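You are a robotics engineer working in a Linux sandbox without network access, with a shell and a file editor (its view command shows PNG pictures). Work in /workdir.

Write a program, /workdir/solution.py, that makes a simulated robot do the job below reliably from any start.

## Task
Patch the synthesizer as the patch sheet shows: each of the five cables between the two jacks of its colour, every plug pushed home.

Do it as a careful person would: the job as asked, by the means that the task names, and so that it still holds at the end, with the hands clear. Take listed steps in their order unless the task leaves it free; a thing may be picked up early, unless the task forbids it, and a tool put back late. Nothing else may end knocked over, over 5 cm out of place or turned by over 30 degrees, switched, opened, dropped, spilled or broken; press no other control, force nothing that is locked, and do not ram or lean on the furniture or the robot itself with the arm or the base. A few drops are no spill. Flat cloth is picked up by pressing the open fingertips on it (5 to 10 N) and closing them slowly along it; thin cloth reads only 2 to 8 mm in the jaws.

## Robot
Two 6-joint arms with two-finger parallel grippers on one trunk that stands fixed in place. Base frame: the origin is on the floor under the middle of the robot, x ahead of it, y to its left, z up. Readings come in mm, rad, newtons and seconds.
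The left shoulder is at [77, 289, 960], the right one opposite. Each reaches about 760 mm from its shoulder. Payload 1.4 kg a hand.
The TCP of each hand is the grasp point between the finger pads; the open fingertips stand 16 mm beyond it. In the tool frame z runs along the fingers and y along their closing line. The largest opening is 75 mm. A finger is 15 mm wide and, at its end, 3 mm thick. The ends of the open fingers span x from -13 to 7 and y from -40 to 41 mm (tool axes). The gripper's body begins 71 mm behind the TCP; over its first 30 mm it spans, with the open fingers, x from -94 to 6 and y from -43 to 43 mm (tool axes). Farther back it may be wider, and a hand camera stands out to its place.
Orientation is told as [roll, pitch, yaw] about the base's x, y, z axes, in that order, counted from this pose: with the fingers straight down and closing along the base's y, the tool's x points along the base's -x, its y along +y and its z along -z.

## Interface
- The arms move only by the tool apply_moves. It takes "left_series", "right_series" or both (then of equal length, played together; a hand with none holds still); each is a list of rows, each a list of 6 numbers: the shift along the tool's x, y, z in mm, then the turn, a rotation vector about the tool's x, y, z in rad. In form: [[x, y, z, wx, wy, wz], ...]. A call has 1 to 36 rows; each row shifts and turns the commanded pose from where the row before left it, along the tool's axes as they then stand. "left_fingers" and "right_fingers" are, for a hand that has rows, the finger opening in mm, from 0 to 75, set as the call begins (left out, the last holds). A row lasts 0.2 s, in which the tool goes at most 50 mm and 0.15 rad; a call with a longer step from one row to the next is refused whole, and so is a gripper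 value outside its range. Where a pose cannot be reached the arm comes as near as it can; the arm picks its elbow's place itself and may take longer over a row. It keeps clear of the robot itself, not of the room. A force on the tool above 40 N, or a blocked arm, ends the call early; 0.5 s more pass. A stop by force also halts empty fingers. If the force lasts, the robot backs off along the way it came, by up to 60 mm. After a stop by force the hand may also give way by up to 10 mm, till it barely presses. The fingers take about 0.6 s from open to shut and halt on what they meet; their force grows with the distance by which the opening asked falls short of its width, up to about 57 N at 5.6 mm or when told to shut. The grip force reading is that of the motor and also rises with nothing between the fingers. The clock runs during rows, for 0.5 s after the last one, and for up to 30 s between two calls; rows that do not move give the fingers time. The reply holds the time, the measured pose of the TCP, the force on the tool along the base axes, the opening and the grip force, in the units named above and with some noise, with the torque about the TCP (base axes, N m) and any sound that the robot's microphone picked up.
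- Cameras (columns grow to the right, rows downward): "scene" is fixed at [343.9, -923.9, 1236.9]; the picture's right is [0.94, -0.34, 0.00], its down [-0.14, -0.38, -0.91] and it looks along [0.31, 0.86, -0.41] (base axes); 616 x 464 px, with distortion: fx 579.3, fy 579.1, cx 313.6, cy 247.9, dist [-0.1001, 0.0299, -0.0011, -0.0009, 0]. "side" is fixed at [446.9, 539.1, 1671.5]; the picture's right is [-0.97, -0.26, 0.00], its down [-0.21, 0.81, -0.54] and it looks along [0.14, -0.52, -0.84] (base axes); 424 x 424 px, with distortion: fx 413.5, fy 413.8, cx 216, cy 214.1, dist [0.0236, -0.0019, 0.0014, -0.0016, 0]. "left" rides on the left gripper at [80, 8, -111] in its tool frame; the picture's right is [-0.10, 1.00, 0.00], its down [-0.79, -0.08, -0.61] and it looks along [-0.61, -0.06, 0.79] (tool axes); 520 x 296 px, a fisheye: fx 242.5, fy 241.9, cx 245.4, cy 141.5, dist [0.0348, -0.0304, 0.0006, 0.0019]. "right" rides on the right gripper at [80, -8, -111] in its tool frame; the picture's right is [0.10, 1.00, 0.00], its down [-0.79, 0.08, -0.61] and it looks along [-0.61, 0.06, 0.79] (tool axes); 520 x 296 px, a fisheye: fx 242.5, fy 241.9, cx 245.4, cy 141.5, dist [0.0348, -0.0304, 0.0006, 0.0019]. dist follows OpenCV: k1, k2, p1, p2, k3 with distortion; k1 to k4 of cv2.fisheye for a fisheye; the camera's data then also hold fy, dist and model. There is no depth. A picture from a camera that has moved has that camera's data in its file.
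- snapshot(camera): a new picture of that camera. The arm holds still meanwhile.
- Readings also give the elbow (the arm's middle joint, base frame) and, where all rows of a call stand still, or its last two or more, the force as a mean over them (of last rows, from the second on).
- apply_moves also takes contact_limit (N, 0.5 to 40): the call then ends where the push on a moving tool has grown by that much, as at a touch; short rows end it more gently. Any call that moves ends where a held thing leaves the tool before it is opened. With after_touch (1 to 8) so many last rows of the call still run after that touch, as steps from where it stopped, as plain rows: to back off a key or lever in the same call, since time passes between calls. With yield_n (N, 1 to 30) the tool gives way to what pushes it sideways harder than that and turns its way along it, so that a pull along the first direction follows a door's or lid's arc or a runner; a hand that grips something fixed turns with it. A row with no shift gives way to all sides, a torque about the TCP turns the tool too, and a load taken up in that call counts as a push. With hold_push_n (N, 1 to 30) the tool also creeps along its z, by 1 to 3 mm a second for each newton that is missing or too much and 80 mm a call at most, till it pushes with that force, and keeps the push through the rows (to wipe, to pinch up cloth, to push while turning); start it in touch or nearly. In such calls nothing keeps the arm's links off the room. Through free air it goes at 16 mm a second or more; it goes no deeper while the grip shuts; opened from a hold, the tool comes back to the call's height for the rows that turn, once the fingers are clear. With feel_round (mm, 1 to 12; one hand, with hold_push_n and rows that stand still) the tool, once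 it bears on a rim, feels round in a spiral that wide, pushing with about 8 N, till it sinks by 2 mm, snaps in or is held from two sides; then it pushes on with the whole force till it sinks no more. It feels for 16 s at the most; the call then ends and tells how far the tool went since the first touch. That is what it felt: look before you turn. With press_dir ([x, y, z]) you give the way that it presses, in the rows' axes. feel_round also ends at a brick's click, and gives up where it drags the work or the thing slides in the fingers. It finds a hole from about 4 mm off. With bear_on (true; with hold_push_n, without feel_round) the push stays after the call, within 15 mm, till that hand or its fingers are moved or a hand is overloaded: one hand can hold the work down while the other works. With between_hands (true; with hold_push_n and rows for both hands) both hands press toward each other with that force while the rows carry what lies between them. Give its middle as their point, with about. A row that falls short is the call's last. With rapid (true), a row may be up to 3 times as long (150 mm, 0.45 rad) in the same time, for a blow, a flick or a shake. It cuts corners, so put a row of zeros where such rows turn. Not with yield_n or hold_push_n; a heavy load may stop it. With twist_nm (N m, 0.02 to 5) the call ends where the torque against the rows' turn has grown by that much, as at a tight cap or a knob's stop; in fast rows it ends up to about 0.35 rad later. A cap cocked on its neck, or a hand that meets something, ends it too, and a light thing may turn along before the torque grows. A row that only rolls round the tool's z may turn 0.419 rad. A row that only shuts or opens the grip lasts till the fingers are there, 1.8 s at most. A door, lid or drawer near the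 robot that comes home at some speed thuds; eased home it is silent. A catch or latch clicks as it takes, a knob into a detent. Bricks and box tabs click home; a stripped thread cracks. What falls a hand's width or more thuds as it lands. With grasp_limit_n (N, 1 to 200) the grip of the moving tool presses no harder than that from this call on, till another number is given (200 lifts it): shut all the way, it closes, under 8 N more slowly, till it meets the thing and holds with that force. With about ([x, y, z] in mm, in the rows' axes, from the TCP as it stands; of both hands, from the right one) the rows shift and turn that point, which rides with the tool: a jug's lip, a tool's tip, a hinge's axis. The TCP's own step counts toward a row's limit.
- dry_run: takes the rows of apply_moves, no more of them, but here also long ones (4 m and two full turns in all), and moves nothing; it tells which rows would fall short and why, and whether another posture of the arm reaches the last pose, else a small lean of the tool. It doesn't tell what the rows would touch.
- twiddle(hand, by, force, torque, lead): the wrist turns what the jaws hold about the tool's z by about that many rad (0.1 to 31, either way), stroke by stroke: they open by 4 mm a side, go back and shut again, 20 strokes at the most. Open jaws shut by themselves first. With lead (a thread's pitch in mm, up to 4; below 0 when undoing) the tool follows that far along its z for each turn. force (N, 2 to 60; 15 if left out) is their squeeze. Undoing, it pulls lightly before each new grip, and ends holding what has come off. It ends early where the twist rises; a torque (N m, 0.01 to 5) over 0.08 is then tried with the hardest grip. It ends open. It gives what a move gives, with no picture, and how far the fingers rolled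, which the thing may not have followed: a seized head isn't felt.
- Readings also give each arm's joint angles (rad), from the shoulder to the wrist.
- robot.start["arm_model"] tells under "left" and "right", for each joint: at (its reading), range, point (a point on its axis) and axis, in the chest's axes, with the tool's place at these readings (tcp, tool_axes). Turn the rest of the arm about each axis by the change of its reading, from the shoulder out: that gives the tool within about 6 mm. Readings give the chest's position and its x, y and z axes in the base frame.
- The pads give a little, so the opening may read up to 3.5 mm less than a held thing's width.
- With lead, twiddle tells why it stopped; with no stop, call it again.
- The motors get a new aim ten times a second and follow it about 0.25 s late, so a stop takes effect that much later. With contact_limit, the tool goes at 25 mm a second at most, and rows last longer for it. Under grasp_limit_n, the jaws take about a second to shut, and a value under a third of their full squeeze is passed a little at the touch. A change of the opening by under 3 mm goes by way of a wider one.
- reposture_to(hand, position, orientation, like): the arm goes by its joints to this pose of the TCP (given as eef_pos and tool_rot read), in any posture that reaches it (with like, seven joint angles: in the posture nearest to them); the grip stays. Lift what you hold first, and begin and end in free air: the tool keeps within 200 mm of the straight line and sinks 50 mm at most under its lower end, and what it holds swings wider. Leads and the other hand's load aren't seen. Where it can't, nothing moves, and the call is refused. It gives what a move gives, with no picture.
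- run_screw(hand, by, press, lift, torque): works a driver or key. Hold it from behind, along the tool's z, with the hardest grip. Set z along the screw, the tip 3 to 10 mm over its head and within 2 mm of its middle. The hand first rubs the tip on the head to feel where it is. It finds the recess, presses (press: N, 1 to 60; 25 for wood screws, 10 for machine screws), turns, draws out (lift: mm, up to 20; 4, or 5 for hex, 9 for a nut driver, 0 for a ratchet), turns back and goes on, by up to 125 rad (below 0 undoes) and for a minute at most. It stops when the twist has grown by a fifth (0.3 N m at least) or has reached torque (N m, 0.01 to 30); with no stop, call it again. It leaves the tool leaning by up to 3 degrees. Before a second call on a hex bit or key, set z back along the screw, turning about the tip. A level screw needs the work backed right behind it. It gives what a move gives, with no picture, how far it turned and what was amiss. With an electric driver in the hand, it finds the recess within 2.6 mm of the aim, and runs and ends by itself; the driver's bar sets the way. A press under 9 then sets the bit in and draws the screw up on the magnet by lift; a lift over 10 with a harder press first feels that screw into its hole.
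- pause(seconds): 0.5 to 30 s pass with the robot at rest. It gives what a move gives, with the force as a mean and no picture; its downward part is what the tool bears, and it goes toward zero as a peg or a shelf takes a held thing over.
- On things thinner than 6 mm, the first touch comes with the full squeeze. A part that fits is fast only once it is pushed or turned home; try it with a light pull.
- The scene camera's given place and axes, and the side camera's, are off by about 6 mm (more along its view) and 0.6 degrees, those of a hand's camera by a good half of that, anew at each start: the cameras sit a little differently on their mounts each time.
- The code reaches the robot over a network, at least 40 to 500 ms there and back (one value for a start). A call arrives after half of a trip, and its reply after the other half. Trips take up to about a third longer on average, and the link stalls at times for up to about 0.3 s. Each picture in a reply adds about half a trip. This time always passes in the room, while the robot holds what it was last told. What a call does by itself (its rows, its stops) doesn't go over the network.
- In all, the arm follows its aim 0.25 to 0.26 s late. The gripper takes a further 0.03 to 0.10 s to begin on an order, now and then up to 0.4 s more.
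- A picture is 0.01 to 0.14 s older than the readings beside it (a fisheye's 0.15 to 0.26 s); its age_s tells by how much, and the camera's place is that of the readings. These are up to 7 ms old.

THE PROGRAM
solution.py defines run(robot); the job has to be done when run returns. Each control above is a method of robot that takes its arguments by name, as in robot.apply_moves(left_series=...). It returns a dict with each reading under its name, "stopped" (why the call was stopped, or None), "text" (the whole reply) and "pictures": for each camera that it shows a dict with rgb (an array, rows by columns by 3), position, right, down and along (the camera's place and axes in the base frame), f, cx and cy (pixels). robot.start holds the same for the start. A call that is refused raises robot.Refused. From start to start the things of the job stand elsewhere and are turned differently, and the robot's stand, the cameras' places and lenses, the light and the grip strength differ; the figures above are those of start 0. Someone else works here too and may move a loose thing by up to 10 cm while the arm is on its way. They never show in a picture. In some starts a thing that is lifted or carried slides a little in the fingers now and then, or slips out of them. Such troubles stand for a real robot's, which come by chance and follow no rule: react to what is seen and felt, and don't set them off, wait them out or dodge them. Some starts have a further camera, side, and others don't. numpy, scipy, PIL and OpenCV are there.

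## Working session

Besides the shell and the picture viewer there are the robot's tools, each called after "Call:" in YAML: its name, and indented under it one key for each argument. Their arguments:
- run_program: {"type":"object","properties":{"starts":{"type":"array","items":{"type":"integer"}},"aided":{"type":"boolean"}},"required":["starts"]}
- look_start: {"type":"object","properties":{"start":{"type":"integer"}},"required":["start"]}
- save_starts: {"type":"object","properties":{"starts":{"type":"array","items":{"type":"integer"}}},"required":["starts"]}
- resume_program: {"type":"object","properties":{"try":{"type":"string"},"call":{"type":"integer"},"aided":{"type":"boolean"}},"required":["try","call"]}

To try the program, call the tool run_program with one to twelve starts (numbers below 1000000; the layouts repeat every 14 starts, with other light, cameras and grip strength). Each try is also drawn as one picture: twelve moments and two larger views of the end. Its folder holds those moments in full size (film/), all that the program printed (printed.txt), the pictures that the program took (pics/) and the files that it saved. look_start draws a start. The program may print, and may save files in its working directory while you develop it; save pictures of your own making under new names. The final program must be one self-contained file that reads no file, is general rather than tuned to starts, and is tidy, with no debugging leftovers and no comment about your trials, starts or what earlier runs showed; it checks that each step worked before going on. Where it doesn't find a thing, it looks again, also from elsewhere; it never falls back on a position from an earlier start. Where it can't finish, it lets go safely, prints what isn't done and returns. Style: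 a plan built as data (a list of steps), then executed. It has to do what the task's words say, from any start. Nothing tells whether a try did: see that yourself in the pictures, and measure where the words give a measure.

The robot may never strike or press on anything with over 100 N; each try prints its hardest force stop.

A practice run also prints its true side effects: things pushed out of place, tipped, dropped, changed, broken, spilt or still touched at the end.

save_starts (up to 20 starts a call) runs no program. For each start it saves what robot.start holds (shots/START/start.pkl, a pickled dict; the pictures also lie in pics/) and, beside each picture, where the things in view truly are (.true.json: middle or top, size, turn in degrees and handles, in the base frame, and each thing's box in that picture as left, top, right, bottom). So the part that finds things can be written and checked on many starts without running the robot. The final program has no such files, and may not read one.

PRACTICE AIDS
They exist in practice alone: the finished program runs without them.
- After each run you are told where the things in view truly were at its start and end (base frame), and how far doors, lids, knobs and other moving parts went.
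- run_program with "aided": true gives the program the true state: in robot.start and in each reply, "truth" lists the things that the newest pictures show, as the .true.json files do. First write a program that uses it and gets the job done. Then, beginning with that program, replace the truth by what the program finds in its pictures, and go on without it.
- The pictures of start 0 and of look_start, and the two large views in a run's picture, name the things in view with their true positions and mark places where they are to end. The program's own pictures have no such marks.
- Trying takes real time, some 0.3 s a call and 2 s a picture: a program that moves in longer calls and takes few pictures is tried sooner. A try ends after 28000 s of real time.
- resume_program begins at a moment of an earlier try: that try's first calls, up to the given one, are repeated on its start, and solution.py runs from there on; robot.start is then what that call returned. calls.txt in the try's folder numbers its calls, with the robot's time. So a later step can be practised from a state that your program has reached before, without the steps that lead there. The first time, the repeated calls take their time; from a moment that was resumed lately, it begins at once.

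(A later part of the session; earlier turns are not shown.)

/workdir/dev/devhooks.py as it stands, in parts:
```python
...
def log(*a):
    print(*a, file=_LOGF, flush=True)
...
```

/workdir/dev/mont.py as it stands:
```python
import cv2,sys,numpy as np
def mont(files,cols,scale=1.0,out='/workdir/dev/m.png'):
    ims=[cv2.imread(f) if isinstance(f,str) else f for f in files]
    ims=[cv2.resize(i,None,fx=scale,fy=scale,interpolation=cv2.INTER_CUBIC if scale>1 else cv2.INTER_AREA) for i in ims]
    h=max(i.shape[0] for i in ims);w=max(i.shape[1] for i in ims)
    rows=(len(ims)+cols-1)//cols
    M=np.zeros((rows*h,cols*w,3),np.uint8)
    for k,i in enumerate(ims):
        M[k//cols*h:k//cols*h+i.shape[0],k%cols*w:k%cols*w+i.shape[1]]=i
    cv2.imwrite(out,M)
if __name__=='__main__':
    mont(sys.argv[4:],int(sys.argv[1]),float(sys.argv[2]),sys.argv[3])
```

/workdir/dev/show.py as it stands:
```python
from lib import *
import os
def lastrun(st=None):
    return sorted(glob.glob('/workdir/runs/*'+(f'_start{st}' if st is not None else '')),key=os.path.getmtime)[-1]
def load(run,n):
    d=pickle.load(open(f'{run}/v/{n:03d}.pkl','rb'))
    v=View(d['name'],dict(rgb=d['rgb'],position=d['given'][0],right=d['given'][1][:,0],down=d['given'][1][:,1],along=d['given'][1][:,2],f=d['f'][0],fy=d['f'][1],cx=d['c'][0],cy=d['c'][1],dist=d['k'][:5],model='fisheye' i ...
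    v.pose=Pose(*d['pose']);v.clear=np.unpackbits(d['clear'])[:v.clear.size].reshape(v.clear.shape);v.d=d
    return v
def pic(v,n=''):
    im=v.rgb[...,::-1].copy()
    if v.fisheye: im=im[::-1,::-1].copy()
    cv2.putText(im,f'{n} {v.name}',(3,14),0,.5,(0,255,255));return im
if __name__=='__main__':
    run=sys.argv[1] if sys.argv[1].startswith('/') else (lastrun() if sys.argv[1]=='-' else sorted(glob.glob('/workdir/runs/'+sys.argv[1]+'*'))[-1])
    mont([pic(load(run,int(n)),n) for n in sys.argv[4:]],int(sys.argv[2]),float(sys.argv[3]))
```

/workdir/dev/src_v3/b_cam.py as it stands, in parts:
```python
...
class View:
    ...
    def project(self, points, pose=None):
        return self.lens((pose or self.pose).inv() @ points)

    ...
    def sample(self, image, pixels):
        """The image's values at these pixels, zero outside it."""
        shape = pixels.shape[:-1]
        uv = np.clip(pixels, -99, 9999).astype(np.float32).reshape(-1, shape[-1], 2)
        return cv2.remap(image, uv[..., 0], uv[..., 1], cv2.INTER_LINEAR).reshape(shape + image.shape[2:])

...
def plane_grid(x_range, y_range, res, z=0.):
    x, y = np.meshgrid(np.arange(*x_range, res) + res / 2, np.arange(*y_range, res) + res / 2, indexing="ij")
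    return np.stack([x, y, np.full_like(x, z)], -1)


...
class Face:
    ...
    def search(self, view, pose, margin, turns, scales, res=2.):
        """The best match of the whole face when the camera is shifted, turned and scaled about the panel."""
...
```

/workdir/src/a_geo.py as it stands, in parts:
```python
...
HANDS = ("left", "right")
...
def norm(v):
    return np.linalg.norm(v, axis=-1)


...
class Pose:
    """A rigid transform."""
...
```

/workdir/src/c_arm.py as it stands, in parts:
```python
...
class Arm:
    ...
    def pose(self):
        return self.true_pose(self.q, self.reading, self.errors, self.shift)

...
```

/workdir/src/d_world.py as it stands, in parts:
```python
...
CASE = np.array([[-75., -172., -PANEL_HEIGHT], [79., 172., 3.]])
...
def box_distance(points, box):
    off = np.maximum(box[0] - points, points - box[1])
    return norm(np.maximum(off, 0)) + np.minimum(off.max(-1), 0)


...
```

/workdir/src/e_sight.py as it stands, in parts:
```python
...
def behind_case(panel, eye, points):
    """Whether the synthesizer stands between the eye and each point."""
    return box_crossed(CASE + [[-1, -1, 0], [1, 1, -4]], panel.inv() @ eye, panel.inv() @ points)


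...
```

```bash
cd /workdir/dev && cat > purp.py <<'EOF'
import sys,glob,re
for r in sys.argv[1:]:
    run=glob.glob('/workdir/runs/'+r)[0];on=False;out=[]
    print('##',r)
    for l in open(run+'/log.txt'):
        m=re.match(r'\[pic (\d+)',l)
        if m: pic=m.group(1);continue
        if l.startswith('====='): on='purple' in l;buf=[]
        if not on: continue
        l=re.sub(r' +',' ',l).replace('[ ','[').replace("'",'').rstrip()
        if l.startswith('LYING'): ly=l
        if l.startswith('grasp'): buf.append(l[6:].split(' clutter')[0].replace(' direct',''))
        if l.startswith('refit'): buf.append(l.split(' [0')[0][:60])
        if l.startswith('set down'): buf.append(l)
        m=re.search(r"w=([\d.]+) \{\w+_fingers: 0.0\}",l)
        if m and buf and buf[-1].startswith('set down') and 'rows=5' in l:
            if re.search(r'\[(1[2-9]\d|2\d\d)\.',ly.split('TRUE')[-1]): print('p'+pic,ly[13:],'\n    ',' | '.join(buf),'w',m.group(1))
            buf=[]
EOF
python purp.py 017_start14 017_start15 017_start17 017_start20 017_start21 017_start23 017_start24 017_start25 | cut -c1-330
```

```text
## 017_start14
p55 [[207. -76.5 -45. ] head 93 rise 2 ev 1.5, [163.3 -75.7 -44.9] head 93 rise 2 ev 1.4] TRUE [[165. -78. -45.5] head 90 rise 0, [209. -78. -45.5] head 90 rise 0] 
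     right lean 120 roll -40 skew 0 bite 0.9 False cost 14.4 room 15.8 open 28.0 deeper 0.0 | right lean 140 roll -10 skew -24 bite 5.1 False cost 13.4 room 5.4 open 32.0 deeper 0.0 | refit by | set down off by [-0.8 -0.8 -2.2 0.3 -0.4 0. ] w 10.4
## 017_start15
p62 [[163.3 -75.6 -44.6] head 95 rise 3 ev 2.0, [207.1 -76. -44.9] head 98 rise 7 ev 1.6] TRUE [[165. -78. -45.5] head 90 rise 0, [209. -78. -45.5] head 90 rise 0] 
     right lean 120 roll -25 skew 0 bite 3.3 False cost 12.3 room 15.5 open 28.0 deeper 0.0 | right lean -80 roll -40 skew 0 bite 3.5 False cost 12.0 room 22.1 open 28.0 deeper 0.0 | refit by | set down off by [-3.4 -2.4 -1.3 -0.1 0.9 -0.3] w 10.2
## 017_start17
p78 [[158.6 -76.1 -43.5] head 76 rise -18 ev 1.2] TRUE [[165. -79. -45.5] head 90 rise 0, [209. -79. -45.5] head 90 rise 0] 
     right lean 140 roll -30 skew 0 bite 6.0 False cost 12.1 room 2.5 open 28.0 deeper 1.1 | refit by [3.6 -1.2 -0.4] turn 10 evidence 0.67 [1. 0.9 0. 0. | set down off by [-0.4 -1.6 -1.2 -0.1 -0.1 -0.2] w 0.0
p87 [[165.3 -73.7 -45.6] head 95 rise 1 ev 1.8, [208.7 -73.3 -45.5] head 95 rise 2 ev 1.6] TRUE [[166.4 -76.1 -45.5] head 91 rise 0, [210.3 -75.4 -45.5] head 91 rise 0] 
     right lean 140 roll -15 skew -24 bite 4.1 False cost 15.2 room 2.0 open 32.0 deeper 0.0 | right lean 130 roll -35 skew -24 bite 1.4 False cost 17.3 room 15.9 open 24.0 deeper 0.0 | refit by [4.1 1.2 -2.9] turn 2 evidence 0.42 [1. 0.8 0. 0.9] | set down off by [-4. -1.6 -7.2 -0.3 1.3 -0. ] w 0.0
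p93 [[213.3 -65.5 -43.2] head 78 rise -15 ev 2.3, [172.4 -65.7 -45.2] head 89 rise -4 ev 2.0] TRUE [[173.8 -67.1 -45.5] head 91 rise 0, [216.7 -65.9 -45.5] head 93 rise 0] 
     right lean 140 roll -45 skew 0 bite 4.9 False cost 13.6 room 16.6 open 20.0 deeper 0.0 | right lean 130 roll -30 skew 0 bite 2.9 False cost 13.9 room 13.7 open 28.0 deeper 0.0 | refit by [7.2 2.6 -0.4] turn 2 evidence 0.45 [1. 0.9 0. 0.9] | set down off by [-33.6 12. 2. 5. 8.9 2.5] w 1.7
p102 [[215.6 -65.3 -45. ] head 110 rise 15 ev 2.6, [172.9 -67.2 -44.8] head 104 rise 11 ev 2.4] TRUE [[173.8 -67.1 -45.5] head 92 rise 0, [216.7 -65.9 -45.5] head 93 rise 0] 
     right lean -80 roll -45 skew -12 bite 5.1 False cost 13.1 room 12.0 open 22.0 deeper 0.0 | right lean -70 roll -35 skew 0 bite 6.0 False cost 10.6 room 6.1 open 28.0 deeper 0.0 | refit by [-3.2 1.7 -1.5] turn -6 evidence 0.81 [1. 0.9 0. 1. | set down off by [-0.1 0.3 -0.7 0.2 0. 0.3] w 0.0
p128 [[171.6 -66.4 -44. ] head 86 rise -9 ev 1.5, [216. -63.4 -45.9] head 94 rise -0 ev 1.3] TRUE [[173.8 -67.1 -45.5] head 92 rise 0, [216.7 -65.9 -45.5] head 93 rise 0] 
     right lean 120 roll -35 skew 0 bite 3.7 False cost 13.6 room 4.6 open 28.0 deeper 0.0 | right lean 140 roll -35 skew -24 bite 1.1 False cost 20.2 room 11.4 open 24.0 deeper 0.0 | refit by [-5.8 -0.7 -1. ] turn 3 evidence 0.79 [1. 0.9 0. 0. | set down off by [-4.8 -2. -3.3 -0.5 1.5 0.1] w 0.0
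p134 [[213.4 -65.2 -43.2] head 81 rise -13 ev 2.2, [174.5 -64.7 -46.3] head 95 rise -0 ev 1.9] TRUE [[174.7 -67.1 -45.5] head 94 rise 0, [216.7 -65.9 -45.5] head 93 rise 0] 
     right lean 140 roll -45 skew 0 bite 4.1 False cost 14.2 room 15.6 open 20.0 deeper 0.0 | right lean 110 roll -35 skew 0 bite 1.1 False cost 15.8 room 3.0 open 28.0 deeper 0.0 | refit by [-5.2 -0.5 -1.3] turn -1 evidence 0.66 [1. 0.9 0. 0 | set down off by [-3. -2.6 -2.1 -0.4 1.1 -0.2] w 9.2
## 017_start20
p63 [[203.4 -77.6 -42.3] head 73 rise -18 ev 1.6, [163.1 -74.8 -45.8] head 92 rise -0 ev 1.4] TRUE [[165.6 -77.9 -45.5] head 90 rise 0, [209.6 -77.6 -45.5] head 90 rise 0] 
     right lean -120 roll -40 skew 0 bite 6.0 False cost 10.4 room 18.9 open 28.0 deeper 0.2 | right lean 110 roll -30 skew 0 bite 1.7 False cost 14.5 room 5.5 open 28.0 deeper 0.0 | refit by | set down off by [-1.6 0.6 -1.2 0.3 0.2 0. ] w 9.9
## 017_start21
p86 [[162.8 -76.3 -43.6] head 104 rise 16 ev 1.6, [207.8 -77. -45.3] head 161 rise 44 ev 1.4] TRUE [[165. -78. -45.5] head 90 rise 0, [209. -78. -45.5] head 90 rise 0] 
     right lean -80 roll -30 skew 0 bite 6.0 False cost 10.2 room 6.5 open 28.0 deeper 1.0 | right lean 50 roll -60 skew -12 bite 6.0 True cost 3.5 room 17.7 open 30.0 deeper 2.0 | refit by | set down off by [0.2 0.2 2. 0.3 -0.6 0.1] w 0.0
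p90 [[212.4 -76.8 -45.1] head 114 rise 16 ev 1.3] TRUE [[165. -78. -45.5] head 90 rise 0, [214.9 -78. -45.5] head 94 rise 0] 
     right lean 75 roll -45 skew 0 bite 6.0 True cost 2.6 room 13.2 open 28.0 deeper 0.4 | refit by | set down off by [0.5 -1.1 2.3 -0.1 -0.5 -0.5] w 9.8
p100 [[-52.6 -264. -43.9] head -21 rise 8 ev 2.3] TRUE [[122.6 -108.8 -35.3] head 9 rise 38, [-54.2 -263.3 -44.2] head 22 rise 9] 
     right lean 65 roll 0 skew 0 bite 6.0 True cost 1.3 room 32.0 open 28.0 deeper 3.0 | refit by [-3.2 -0.2 -0.5] turn -0 evidence 0.81 [1. 1. 0. 0. | set down off by [0.8 -0.3 0.1 0.1 -0.3 -0. ] w 10.6
p110 [[-46.6 -333.4 -48.8] head 30 rise 1 ev 1.4] TRUE [[127.6 -123.3 -35.3] head -10 rise 38, [-52.8 -338.9 -45.5] head -152 rise 0] 
     right lean 70 roll 0 skew 0 bite 6.0 True cost 1.9 room 26.1 open 28.0 deeper 0.4 | refit by [-3.9 -2.2 0.3] turn -1 evidence 0.92 [1. 1. 0. 1.] | set down off by [1.3 1.4 2.7 0.2 -0.5 -0.4] w 10.4
p128 [[-35.3 -243.8 -44.7] head -44 rise -1 ev 1.6] TRUE [[128.5 -129.6 -35.3] head -24 rise 37, [-39.4 -240.6 -45.5] head 134 rise 0] 
     right lean 70 roll 5 skew 0 bite 5.9 True cost 1.7 room 24.9 open 28.0 deeper 0.0 | refit by [-2.4 2.9 -1.2] turn -0 evidence 0.73 [1. 1. 0. 0.8 | set down off by [-0.2 -1.2 0.6 0.1 0.1 0.3] w 10.4
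p138 [[-52.7 -317.1 -45.5] head 17 rise 2 ev 1.5] TRUE [[128.5 -131.6 -35.3] head -24 rise 37, [-58.9 -320.6 -45.5] head -163 rise 0] 
     right lean 80 roll 5 skew 0 bite 5.9 True cost 2.6 room 38.9 open 28.0 deeper 0.0 | refit by [-2.5 -1.8 -0.7] turn 0 evidence 0.85 [1. 1. 0. 0.9 | set down off by [0.1 -1.4 0.9 0.1 0.1 -0.4] w 10.4
p148 [[-53.3 -242. -45. ] head -12 rise 1 ev 2.1] TRUE [[129.1 -134.1 -35.3] head -46 rise 37, [-58.9 -241.6 -45.5] head 167 rise 0] 
     right lean 75 roll 0 skew 0 bite 6.0 True cost 1.7 room 30.9 open 28.0 deeper 0.6 | refit by [-2.7 1. -0.8] turn 0 evidence 0.80 [1. 1. 0. 0.9] | set down off by [2.3 -0.8 0.1 0. -0.5 0.1] w 10.4
p158 [[-51.7 -317.3 -45.1] head -1 rise 0 ev 1.9] TRUE [[126.5 -120.2 -34.2] head -7 rise 39, [-58. -319. -45.5] head 179 rise 0] 
     right lean 75 roll 0 skew 0 bite 6.0 True cost 2.1 room 34.6 open 28.0 deeper 0.5 | refit by [-2.5 -0. -0.5] turn 0 evidence 0.88 [1. 1. 0. 1.] | set down off by [0. -0.8 -0.4 -0. -0.5 -0.2] w 10.4
p168 [[-53.1 -242.9 -44.9] head -14 rise 0 ev 1.8] TRUE [[128.1 -128.1 -35.3] head -44 rise 38, [-58.9 -241.5 -45.5] head 165 rise 0] 
     right lean 75 roll 0 skew 0 bite 6.0 True cost 1.7 room 32.4 open 28.0 deeper 0.6 | refit by [-2.5 1.4 -0.9] turn -0 evidence 0.80 [1. 1. 0. 0.9 | set down off by [2.5 -0.1 -0.9 0.2 -0.7 0.2] w 10.4
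## 017_start23
p63 [[213.7 -71.5 -53. ] head 146 rise 39 ev 1.5, [168.8 -72. -52.4] head 145 rise 44 ev 1.5] TRUE [[164.6 -77.9 -45.5] head 90 rise 0, [208.6 -78.6 -45.5] head 90 rise 0] 
     right lean 45 roll -75 skew 0 bite 6.0 True cost 10.5 room 3.2 open 20.0 deeper 2.0 | right lean 65 roll -45 skew -24 bite 6.0 True cost 9.1 room 4.0 open 24.0 deeper 2.0 | refit by [-3.1 6.2 1.1] turn -15 evidence 0.46 [1. 0.9 0. 0. | set down off by [2.9 -0.1 7.3 0.1 -0.8 0.1] w 0.0
p69 [[178.7 -84.4 -36.8] head 104 rise 1 ev 1.2] TRUE [[187.4 -82.3 -45.5] head 95 rise 0, [208.6 -78.6 -45.5] head 90 rise 0] 
     right lean 130 roll -35 skew -12 bite 6.0 False cost 15.5 room 13.8 open 30.0 deeper 2.0 | refit by [4.1 -5.6 -3.5] turn -4 evidence 0.14 [1. 0.8 0. 0. | set down off by [-0.6 0.3 2.3 0.4 -0.4 0.4] w 0.0
p80 [[185.8 -80.2 -44.8] head 99 rise -1 ev 3.4] TRUE [[187.4 -82.3 -45.5] head 95 rise 0, [208.6 -78.6 -45.5] head 90 rise 0] 
     right lean 140 roll -35 skew -12 bite 1.9 False cost 16.5 room 10.9 open 30.0 deeper 0.0 | refit by [-0.3 0.1 -1.8] turn -9 evidence 0.07 [1. 0.8 0.1 0 | set down off by [1.3 -0.3 0.7 0.5 -0.8 0.3] w 9.9
## 017_start24
p87 [[145.1 46.3 -44.8] head 109 rise -4 ev 1.4, [181.8 53.4 -45.3] head 107 rise -2 ev 1.3] TRUE [[148.7 44.2 -45.5] head 111 rise 0, [184.2 52.4 -45.5] head 109 rise 0] 
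     left lean -60 roll -15 skew -12 bite 4.2 False cost 16.3 room 1.2 open 22.0 deeper 0.0 | left lean -40 roll -15 skew 0 bite 4.1 False cost 12.1 room 8.3 open 28.0 deeper 0.0 | refit by [1.8 1.4 -3. ] turn 1 evidence 0.12 [1. 0.8 0. 0.8] | set down off by [0.5 0.4 -1. -0. 0.1 -0.1] w 10.2
## 017_start25
p142 [[206.1 -74.8 -42.4] head 75 rise -17 ev 1.5, [165.8 -72.9 -45.9] head 93 rise 0 ev 1.4] TRUE [[167.3 -74.1 -45.5] head 91 rise 0, [211.3 -73.4 -45.5] head 91 rise 0] 
     right lean 120 roll -40 skew 0 bite 5.9 False cost 10.3 room 23.8 open 28.0 deeper 0.0 | right lean 130 roll -20 skew -12 bite 3.2 False cost 15.5 room 12.5 open 22.0 deeper 0.0 | refit by | set down off by [-3. -1.2 -0.7 -0.3 0.6 -0.1] w 9.0
```

```bash
cd /workdir/dev && cat lib.py truth.py | head -90; cat > crop.py <<'EOF'
from show import *
# crop.py RUN colour x y z pics...   (panel frame)
def crop(v,spot,colour,half=40,size=240):
    c=v.project(spot);h=half*v.f[0]/norm(spot-v.pose.p)
    M=np.array([[-2*h/size,0,c[0]+h],[0,-2*h/size,c[1]+h]])
    w=lambda im:cv2.warpAffine(im,M,(size,size),flags=cv2.INTER_LINEAR|cv2.WARP_INVERSE_MAP)
    return np.vstack([w(v.rgb[...,::-1].copy()),np.repeat((255*w(v.colour(colour)*(.4+.6*v.clear).astype(np.float32)))[...,None],3,2).astype(np.uint8)])
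if __name__=='__main__':
    ims=[]
    for a in sys.argv[1:]:
        r,colour,xyz,pics=a.split(':');run=glob.glob('/workdir/runs/'+r)[0]
        for n in pics.split(','):
            v=load(run,int(n));P=Pose(*v.d['panel']);im=crop(v,P@np.array(eval(xyz),float),colour);cv2.putText(im,n,(3,14),0,.5,(0,255,255));ims.append(im)
    mont(ims,min(len(ims),7),1)
EOF
grep -n "hold \|terms" ../runs/017_start21/log.txt | sed -n '/^1[0-9][0-9][0-9]/p' | tail -12 | cut -c1-200; python crop.py 017_start19:green:-50,-240,-45:17,18 017_start19:blue:-50,-335,-45:17 017_start19:purple:187,-78,-45:15,16 017_start21:purple:-46,-120,30:102,103
```

```text
import glob,pickle,time,sys,json
for _f in sorted(glob.glob('/workdir/src/[a-y]_*.py')): exec(compile(open(_f).read(),_f,'exec'))
from mont import mont
np.set_printoptions(precision=2,suppress=True,linewidth=170)
def toolpose(s,h): return Pose(s[h+'_eef_pos'],Rotation.from_euler('xyz',s[h+'_tool_rot']).as_matrix()@DOWN_POSE)

def truths(name):
    return [t for t in _TRUTH.get('last') or [] if t['name']==name]
def true_panel(b):
    t=truths('desk synthesizer')
    if t: _TRUTH['panel']=(np.array(t[0]['centre'])+[0,0,18.5],t[0]['yaw']+90)
    if 'panel' not in _TRUTH: return None
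    return Pose(_TRUTH['panel'][0],rot([0,0,rad(_TRUTH['panel'][1])]))@Pose([-2,0,0])
def true_plugs_now(b,colour):
    P=true_panel(b)
    if P is None: return []
    F=b.panel@P.inv();out=[]
    for t in truths(colour+' patch plug'):
        a,k=rad(t['yaw']+90),rad(t['tilt']);back=F.R@(heading(a)*np.sin(k)+UP*np.cos(k))
        out.append((Plug(F@np.array(t['centre'],float)+2*back,back),t))
    return out
def show(b,p):
    return f"{b.panel.inv()@p.middle} head {np.degrees(azimuth(p.back@b.panel.R)):.0f} rise {np.degrees(np.arcsin(p.back[2])):.0f}"
def check_lying(b,colour,plugs):
    log('LYING',colour,[show(b,p)+f' ev {p.evidence:.1f}' for p in plugs],'TRUE',[show(b,p) for p,t in true_plugs_now(b,colour)])
def check_hand(b,arm,colour,held,snap=True):
    if not _TRUTH.get('last'): return
    if snap: b.picture(arm.hand)
    for p,t in true_plugs_now(b,colour):
        if norm(p.middle-arm.pose.p)<35:
            a=p.back@arm.pose.R;log('   INHAND tip',arm.pose.inv()@p.tip,'model',held.p,'lean',round(np.degrees(np.arctan2(-a[0],-a[2])),1),'ERR',p.tip-arm.pose@held.p)
def check_seat(b,jack,colour):
    for p,t in true_plugs_now(b,colour):
        if norm(p.tip-b.panel@jack_place(jack))<20: log('   TRUE gap',t['centre'][2]-806,'tilt',t['tilt'])
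def film(b,arm=None):
    if _TRUTH.get('last'):
        b.picture(b.fixed[0])
        if arm: b.picture(arm.hand)
class _P(pickle.Pickler):
    def persistent_id(s,o):
        if isinstance(o,Spy): return 'robot'
        if isinstance(o,type) and globals().get(o.__name__) is o and o.__name__ in ('Patcher','Arm','Pose','View','Face','Plug','Step','Grasp','Touch','Ear'): return o.__name__
class _U(pickle.Unpickler):
    def persistent_load(s,n): return s.robot if n=='robot' else globals()[n]
def checkpoint(b,order,tries):
    n=b.robot.n;index=sum(tries.values());log('CHECKPOINT',n,index)
    _P(open(f'ck_{n}.pkl','wb')).dump((b,order,tries,dict(_TRUTH)))
    if index>=_STOP[0] or _TRUTH.get('t',0)>_STOP[1]: log('CUT');raise Done()
class Done(Exception): pass
_STOP=[999,1550]
def restore(robot,path):
    u=_U(open(path,'rb'));u.robot=robot;b,order,tries,t=u.load();_TRUTH.update(t)
    robot.n=int(path.split('_')[-1][:-4])
    return b,order,tries
1196:   terms [ 7.  4.  4. 33.]
1197:hold [35.1  1.  25. ] was [30.   0.  18.2] lean 68.0 side -0.1 [np.False_] from [-48.9 148.9 182.6]
1201:   terms [ 0.  0.  0. 48.]
1202:hold [30.7 -0.2 16.6] was [30.   0.  18.2] lean 77.7 side 0.1 [np.False_] from [-250.6   75.6  158. ]
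1255:   terms [ 8.  6.  2. 39.]
1256:hold [31.2 -0.1 15.6] was [30.   0.  18.4] lean 81.5 side 0.2 [np.False_] from [-160.2  136.6  143.7]
1260:   terms [ 0.  0.  0. 72.]
1261:hold [31.1 -0.5 17.9] was [30.   0.  18.4] lean 75.9 side 0.2 [np.False_] from [-246.   -19.7  115.7]
1265:   terms [18.  8.  4. 37.]
1266:hold [32.3  0.2 19.3] was [30.   0.  18.4] lean 74.4 side 0.1 [np.False_] from [-47.8 145.4 183.4]
1270:   terms [ 0.  0.  0. 38.]
1271:hold [30.9  0.4 20.3] was [30.   0.  18.4] lean 73.1 side -0.0 [np.False_] from [-238.7   80.7  155.7]
```

View /workdir/dev/m.png

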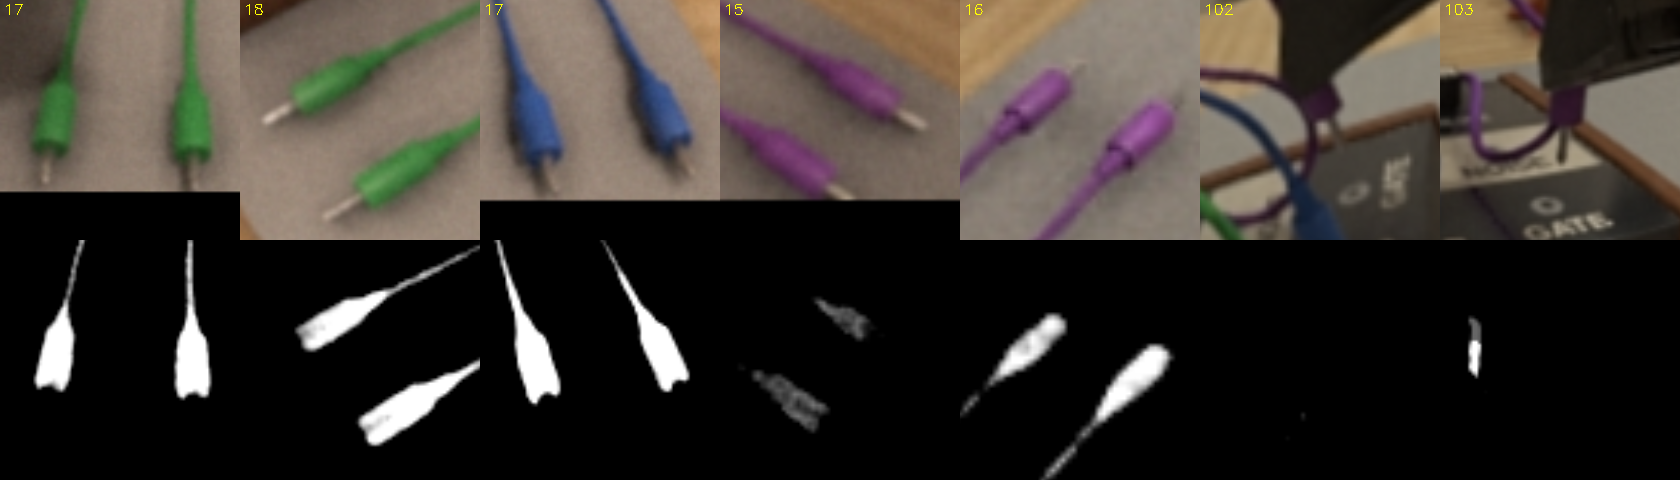

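```bash
cd /workdir/dev && cat > t41.py <<'EOF'
from show import *
np.set_printoptions(precision=2,suppress=True,linewidth=200)
import colorsys
PL={'yellow':[(-52,218),(-52,262)],'red':[(-52,313),(-52,357)],'green':[(-52,-218),(-52,-262)],'blue':[(-52,-313),(-52,-357)],'purple':[(165,-77),(209,-77)]}
rows=[]
for run in sorted(glob.glob('/workdir/runs/01[0-7]_*')):
    if not os.path.exists(run+'/v/018.pkl'): continue
    try: vs=[load(run,n) for n in range(3,19)]
    except Exception as e: continue
    if not vs[-1].d.get('panel') or vs[-1].d['seated']: continue
    P=Pose(*vs[-1].d['panel'])
    for cam in HANDS:
        mats=[];strips=[];cols={c:[] for c in PL}
        for v in vs:
            if v.name!=cam: continue
            def med(pts):
                pts=P@pts;px=v.project(pts);ok=(v.sample(v.clear,px)>0)&~behind_case(P,v.pose.p,pts)
                return np.median(v.sample(v.rgb,px)[ok],0) if ok.sum()>3 else None
            g=plane_grid((-85,250),(-390,390),10,-51.5).reshape(-1,3);g=g[box_distance(g[:,:2],CASE[:,:2])>10]
            m=med(g);s=med(plane_grid((-22,13),(-150,150),4).reshape(-1,3))
            if m is not None: mats.append(m)
            if s is not None: strips.append(s)
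            for c in PL:
                for x,y in PL[c]:
                    spot=P@[x,y,-45.5]
                    if norm(spot-v.pose.p)>420 or not v.sample(v.clear,v.project(spot[None]))[0] or behind_case(P,v.pose.p,spot[None])[0]: continue
                    u=np.round(v.project(spot)).astype(int);w=v.rgb[max(u[1]-6,0):u[1]+7,max(u[0]-6,0):u[0]+7].reshape(-1,3).astype(float)
                    L=np.log(w+2)-np.log(np.median(mats,0)+2);sat=L.std(1);cols[c].append(np.median(w[sat>np.percentile(sat,88)],0))
        mats=np.array(mats);strips=np.array(strips);lm=np.log(mats/mats[:,1:2]);ls=np.log(strips/strips[:,1:2])
        gain=np.exp(np.median(lm,0));out=''
        for c in PL:
            if cols[c]:
                k=np.median(cols[c],0)/gain;h,s,val=colorsys.rgb_to_hsv(*k/255);out+=f' {c[0]}{(h*360+20)%360-20:4.0f} {s:.2f} {k.max()/np.median(mats,0)[1]:.2f}'
            else: out+=' '*16
        print(run.split('/')[-1][-8:],cam[0],'mat',np.median(lm,0)[[0,2]],f'{lm.std(0).max():.2f}',int(np.median(mats,0)[1]),'strip-mat',(np.median(ls,0)-np.median(lm,0))[[0,2]],out)
EOF
python t41.py | tail -42
```

```text
5_start0 l mat [ 0.02 -0.05] 0.02 101 strip-mat [ 0.   -0.05]  y  46 0.81 1.31 r   2 0.73 1.07 g 109 0.46 0.56                 p 274 0.55 1.22
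5_start0 r mat [ 0.03 -0.05] 0.01 103 strip-mat [ 0.01 -0.07]  y  47 0.78 1.34                 g 135 0.59 0.86 b 213 0.63 1.14 p 276 0.54 1.20
_start10 l mat [ 0.03 -0.03] 0.04 141 strip-mat [ 0.01 -0.05]  y  48 0.75 1.22 r   2 0.69 0.97 g 118 0.43 0.57 b 221 0.66 0.69 p 274 0.53 1.32
_start10 r mat [ 0.03 -0.05] 0.02 119 strip-mat [ 0.02 -0.05]  y  41 0.72 0.78 r  47 0.74 1.16 g 138 0.58 0.71 b 221 0.72 1.22 p 275 0.55 1.30
start101 l mat [0.02 0.  ] 0.04 122 strip-mat [ 0.01 -0.07]  y  45 0.80 1.01 r   3 0.72 1.23 g 191 0.55 0.53 b 222 0.44 0.96 p 278 0.53 1.14
start101 r mat [-0.    0.03] 0.03 148 strip-mat [ 0.03 -0.08]  y  51 0.63 0.86                 g 132 0.58 0.83 b 220 0.69 0.95 p 275 0.49 0.89
_start11 l mat [0.01 0.  ] 0.02 138 strip-mat [ 0.02 -0.06]  y  46 0.76 1.24 r   2 0.70 1.06 g 142 0.55 0.58                 p 279 0.52 0.75
_start11 r mat [-0.01 -0.03] 0.02 120 strip-mat [ 0.01 -0.06]  y  45 0.80 0.93 r   3 0.72 0.83 g 135 0.59 1.03 b 221 0.68 1.28 p 279 0.51 1.11
_start12 l mat [0.03 0.02] 0.03 128 strip-mat [ 0.03 -0.07]  y  46 0.78 1.31 r   4 0.70 1.10                                 p 279 0.59 0.81
_start12 r mat [0.01 0.01] 0.03 120 strip-mat [ 0.02 -0.07]  y  45 0.73 0.94 r   1 0.71 0.63 g 133 0.57 0.90 b 220 0.67 1.23 p 280 0.51 1.11
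5_start2 l mat [ 0.06 -0.04] 0.03 122 strip-mat [ 0.01 -0.05]  y  44 0.80 1.20 r   2 0.72 1.23 g  80 0.42 0.44 b 126 0.51 0.60 p 275 0.53 1.10
5_start2 r mat [ 0.03 -0.03] 0.03 121 strip-mat [ 0.01 -0.05]  y  45 0.81 0.76 r   1 0.72 0.94 g 135 0.59 0.95 b 220 0.71 1.17 p 278 0.54 1.01
5_start6 l mat [0. 0.] 0.02 116 strip-mat [ 0.01 -0.05]  y  42 0.55 1.13 r   3 0.70 0.89 g 214 0.07 0.84 b 220 0.06 0.93                
5_start6 r mat [-0.04  0.03] 0.03 125 strip-mat [ 0.03 -0.06]  y  45 0.76 1.17 r   1 0.71 1.06 g 135 0.56 0.92 b 221 0.68 1.30 p 277 0.50 1.08
5_start8 l mat [-0.04  0.04] 0.03 127 strip-mat [ 0.03 -0.09]  y  44 0.74 0.99 r   2 0.73 0.89 g 134 0.58 0.94 b 220 0.66 0.76 p 277 0.49 0.72
5_start8 r mat [-0.01  0.03] 0.03 101 strip-mat [ 0.03 -0.07]                                  g 134 0.58 0.91 b 223 0.71 0.62 p 273 0.48 0.85
_start16 l mat [ 0.04 -0.1 ] 0.02 130 strip-mat [ 0.01 -0.04]  y  44 0.78 1.07 r   3 0.73 1.19 g  77 0.45 0.33 b 129 0.55 0.51 p 277 0.53 1.07
_start16 r mat [ 0.01 -0.1 ] 0.01 142 strip-mat [ 0.02 -0.03]  y  44 0.52 1.00 r  -7 0.21 0.86 g 134 0.56 1.00 b 221 0.69 1.24 p 276 0.51 0.97
_start14 l mat [ 0.02 -0.02] 0.04 120 strip-mat [ 0.01 -0.05]  y  44 0.79 0.92 r   2 0.70 1.02 g 131 0.52 0.59 b 223 0.67 0.58 p 276 0.53 1.07
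_start14 r mat [ 0.01 -0.04] 0.02 121 strip-mat [ 0.01 -0.05]  y  47 0.77 1.17 r   1 0.69 1.10 g 132 0.48 1.02 b 222 0.69 1.25 p 275 0.55 1.24
_start15 l mat [ 0.05 -0.1 ] 0.03 117 strip-mat [-0.01 -0.01]  y  42 0.69 0.96 r   1 0.71 1.04 g  86 0.41 0.41 b 129 0.50 0.57                
_start15 r mat [ 0.04 -0.07] 0.03 117 strip-mat [ 0.01 -0.04]  y  47 0.76 1.33 r   2 0.70 1.17 g 134 0.58 0.80 b 222 0.66 1.25 p 277 0.55 0.99
_start17 l mat [ 0.06 -0.11] 0.04 130 strip-mat [ 0.   -0.04]  y  43 0.80 0.92 r   3 0.66 1.03 g 189 0.54 0.52 b 220 0.57 0.94 p 276 0.54 0.87
_start17 r mat [ 0.04 -0.09] 0.08 124 strip-mat [ 0.01 -0.05]  y  46 0.73 1.01 r   3 0.70 1.04 g 128 0.52 0.78 b 220 0.73 1.07 p 298 0.39 0.89
_start18 l mat [-0.04 -0.02] 0.04 137 strip-mat [ 0.   -0.01]  y  43 0.75 1.08 r   1 0.71 1.10 g 185 0.04 0.57 b 197 0.11 0.75 p 273 0.52 1.14
_start18 r mat [ 0.02 -0.05] 0.02 131 strip-mat [ 0.02 -0.05]  y  47 0.76 1.34 r   1 0.68 1.13 g 133 0.55 0.92 b 222 0.69 1.23 p 276 0.51 0.99
_start19 l mat [ 0.09 -0.12] 0.02 122 strip-mat [ 0.01 -0.04]  y  45 0.76 1.05 r   4 0.73 1.09 g  77 0.49 0.31 b 128 0.52 0.60 p 282 0.55 1.00
_start19 r mat [ 0.16 -0.15] 0.02 119 strip-mat [ 0.01 -0.04]  y  47 0.75 1.38                 g 133 0.59 1.01 b 222 0.70 1.19 p 275 0.55 0.98
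_start20 l mat [ 0.08 -0.11] 0.03 117 strip-mat [ 0.01 -0.05]  y  46 0.81 1.39 r   3 0.76 0.88 g 213 0.06 0.84 b 216 0.06 0.96                
_start20 r mat [ 0.02 -0.08] 0.03 102 strip-mat [ 0.02 -0.05]  y  44 0.76 1.18 r   2 0.71 0.94 g 134 0.60 0.85 b 222 0.71 1.40 p 277 0.52 0.93
_start21 l mat [ 0.07 -0.12] 0.02 107 strip-mat [ 0.   -0.06]  y  45 0.81 1.33 r   3 0.73 1.25 g 125 0.54 0.56 b 222 0.61 0.70 p 275 0.53 1.18
_start21 r mat [ 0.05 -0.12] 0.02 100 strip-mat [ 0.02 -0.06]  y  46 0.77 1.16 r   3 0.71 1.09 g 135 0.56 0.89 b 221 0.69 1.10 p 279 0.53 0.99
_start22 l mat [ 0.01 -0.06] 0.03 112 strip-mat [ 0.02 -0.06]  y  44 0.77 1.17 r   3 0.76 1.03 g 132 0.59 0.65 b 221 0.67 0.69 p 276 0.53 0.88
_start22 r mat [ 0.05 -0.07] 0.03 99 strip-mat [ 0.03 -0.06]                                  g 139 0.58 0.87 b 222 0.73 0.82 p 278 0.55 1.00
_start23 l mat [ 0.02 -0.06] 0.01 103 strip-mat [ 0.01 -0.05]  y  43 0.78 1.01 r   3 0.73 1.21 g  29 0.25 0.69 b 197 0.06 1.01 p 276 0.53 1.06
_start23 r mat [ 0.04 -0.08] 0.03 104 strip-mat [ 0.   -0.05]  y  45 0.85 0.84 r   2 0.72 0.97 g 135 0.60 0.86 b 221 0.73 1.25 p 274 0.56 1.07
_start24 l mat [ 0.02 -0.04] 0.02 119 strip-mat [ 0.02 -0.05]  y  52 0.75 1.18 r   3 0.72 0.89 g 120 0.46 0.63 b 223 0.64 0.74 p 281 0.50 1.02
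_start24 r mat [ 0.04 -0.07] 0.02 116 strip-mat [ 0.02 -0.05]  y  39 0.75 0.66 r  45 0.74 0.97 g 137 0.57 0.69 b 221 0.68 1.33 p 278 0.53 1.20
_start25 l mat [ 0.03 -0.01] 0.02 112 strip-mat [ 0.03 -0.08]  y  47 0.78 1.39 r   2 0.74 1.26                                                
_start25 r mat [ 0.05 -0.06] 0.03 106 strip-mat [ 0.01 -0.07]  y  46 0.80 1.01 r   2 0.72 0.96 g 134 0.60 0.95 b 221 0.68 1.22 p 279 0.54 1.07
_start26 l mat [ 0.05 -0.06] 0.02 154 strip-mat [ 0.   -0.05]  y  52 0.66 0.84 r   2 0.72 1.00                                 p 277 0.58 0.86
_start26 r mat [ 0.04 -0.09] 0.03 121 strip-mat [ 0.01 -0.04]  y  47 0.64 0.99 r   2 0.65 0.74 g 133 0.56 0.91 b 221 0.70 1.21 p 275 0.45 1.10
```

```bash
cd /workdir/dev && cat offline.py ed.py build.py; cat ../src/e_sheet.py
```

```text
from show import *
import lib
lib.log=print
def runpath(r): return sorted(glob.glob('/workdir/runs/'+r+'*'))[-1]
def bench(run,n,cls=None):
    cls=cls or Planner
    b=cls.__new__(cls);d=load(run,n).d;b.panel=Pose(*d['panel']);b.seated=d['seated'];b.face=Face()
    b.face.__dict__.update(pickle.load(open(run+'/v/face.pkl','rb')));return b
def posed(b,run,n):
    v=load(run,n);g=b.panel.inv()@v.pose
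    if not v.fisheye: g=b.face.search(v,g,40,rad(np.arange(-4,5,2)),(.97,1,1.03))[1]
    f=b.face.register(v,g,(3,.02) if v.fisheye else (10,.01))
    if f: v.pose=b.panel@f[0];v.registered=True;v.doubt=1.
    return v
def tplugs(v,colour,P=(526,-5,794)):
    return [(np.array(t['centre'])-P,t['yaw'],t['tilt']) for t in v.d['truth'] or [] if t['name']==colour+' patch plug']
def draw(v,plugs,n='',crop=None,scale=1):
    im=cv2.resize((255*(v.rgb[...,::-1]/255.)**.75).astype(np.uint8),None,fx=scale,fy=scale,interpolation=cv2.INTER_CUBIC)
    uv=(np.stack(np.meshgrid(np.arange(im.shape[1]),np.arange(im.shape[0])),-1)+.5)/scale-.5
    for p in plugs:
        c=v.project(p.middle);m=norm(uv-c)<45*v.f[0]/norm(p.middle-v.pose.p)*1.2
        if not m.any(): continue
        o=np.zeros(m.shape,np.uint8);o[m]=outside_plug(v.pose.p,v.rays(uv[m]),p.middle[None],p.back[None],SECTIONS+((0,PIN,PIN_RADIUS),))[0]<0
        im[(cv2.dilate(o,np.ones((3,3)))>o)]=(255,255,0)
    if crop is not None:
        c=(v.project(crop[0])*scale).astype(int);h=crop[1];im=np.pad(im,((h,h),(h,h),(0,0)));c=np.clip(c,0,np.array(im.shape[1::-1])-2*h);im=im[c[1]:c[1]+2*h,c[0]:c[0]+2*h]
    im=im[::-1,::-1].copy() if v.fisheye else im.copy()
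    cv2.putText(im,f'{n}',(3,14),0,.5,(0,255,255));return im
W='/workdir/src/'
def sub(f,a,b):
    s=open(W+f).read(); assert s.count(a)==1,(f,s.count(a),a); open(W+f,'w').write(s.replace(a,b))
def swap(f,start,end,new):
    s=open(W+f).read(); i=s.index(start); j=s.index(end,i+1) if end else len(s); open(W+f,'w').write(s[:i]+new+s[j:])
import glob,sys,re
src=''.join(open(f).read() for f in sorted(glob.glob('/workdir/src/[a-z]_*.py')))
if sys.argv[1]=='final':
    src=''.join(l for l in src.splitlines(True) if not l.rstrip().endswith('# DEV'))
else:
    src+=open('/workdir/dev/devhooks.py').read()+open('/workdir/dev/truth.py').read()
    if sys.argv[1].endswith('.py'): src+=open(sys.argv[1]).read()
    elif sys.argv[1]=='dev' and len(sys.argv)>2:
        src+=f'\n_STOP[0]={sys.argv[2]}\n'
    elif sys.argv[1]=='resume':
        path=glob.glob(f'/workdir/runs/{sys.argv[2]}*/ck_{sys.argv[3]}.pkl')[0];n=int(sys.argv[4]) if len(sys.argv)>4 else 99
        src+=f'\ndef run(robot):\n    b,order,tries=restore(robot,{path!r})\n    _STOP[0]=sum(tries.values())+{n};_STOP[1]=9999\n    try: work(b,order,tries)\n    except Done: pass\n    b.free_hands()\n'
    src+='\n_run=run\ndef run(robot):\n    t0=time.process_time()\n    try: _run(Spy(robot))\n    except Done: pass\n    except Exception:\n        import traceback;log(traceback.format_exc());raise\n    finally: log("cpu",time.process_time()-t0)\n'
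compile(src,'solution','exec')
open('/workdir/solution.py','w').write(src)

# ---------------------------------------------------------------- the patch sheet

# The corners of the panel's dark face, as the sheet draws it (panel frame).
DRAWN_FACE = np.float32([[76, 160], [76, -160], [-72, -160], [-72, 160]])


def dark_outlines(view):
    """The outlines of dark shapes, alone and in close pairs."""
    grey = cv2.GaussianBlur(view.rgb.max(-1), (0, 0), 0.7)
    for level in range(50, 170, 15):
        dark = cv2.morphologyEx((grey < level).astype(np.uint8), cv2.MORPH_OPEN, np.ones((3, 3)))
        shapes = [c[:, 0] for c in cv2.findContours(dark, cv2.RETR_LIST, cv2.CHAIN_APPROX_SIMPLE)[0]
                  if 250 < cv2.contourArea(c) < dark.size / 5]
        yield from shapes
        for a, b in itertools.combinations(shapes, 2):
            if norm(a.mean(0) - b.mean(0)) < norm(np.ptp(a, axis=0)):
                yield np.vstack([a, b])


def read_drawing(view):
    """The two jacks of each colour in the sheet's drawing of the panel; None unless it reads clearly."""
    disc = np.array([[0, 0], [1.5, 0], [-1.5, 0], [0, 1.5], [0, -1.5]])
    dots = np.array([jack_place(jack)[:2] + disc for jack in JACKS])
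    best = (.3, None)
    for outline in dark_outlines(view):
        rays = view.rays(cv2.convexHull(outline)[:, 0])
        axes = plug_pose(view.pose.p, unit(rays.mean(0))).R
        flat = np.float32(500 * (rays @ axes)[:, :2] / (rays @ axes)[:, 2:])
        hull = cv2.convexHull(flat)
        rough = cv2.approxPolyDP(hull, .015 * cv2.arcLength(hull, True), True)[:, 0]
        if len(rough) < 4:
            continue
        corners = max(map(np.array, itertools.combinations(rough, 4)), key=cv2.contourArea)
        if cv2.contourArea(corners) < .85 * cv2.contourArea(hull):
            continue
        for turn in range(4):
            warp = cv2.getPerspectiveTransform(DRAWN_FACE, np.roll(corners, turn, 0))
            places = cv2.perspectiveTransform(dots, warp) / 500
            pixels = view.project(view.pose.p + np.dstack([places, np.ones(dots.shape[:2])]) @ axes.T)
            shown = {colour: view.sample(view.colour(colour), pixels).mean(1) for colour in COLOURS}
            ranks = {colour: np.argsort(-values) for colour, values in shown.items()}
            margin = min(shown[colour][rank[1]] - shown[colour][rank[2]] for colour, rank in ranks.items())
            if margin > best[0] and len({i for rank in ranks.values() for i in rank[:2]}) == 2 * len(COLOURS):
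                best = (margin, {colour: [JACKS[i] for i in sorted(rank[:2])] for colour, rank in ranks.items()})
    log("sheet", view.name, best)  # DEV
    return best[1]
```

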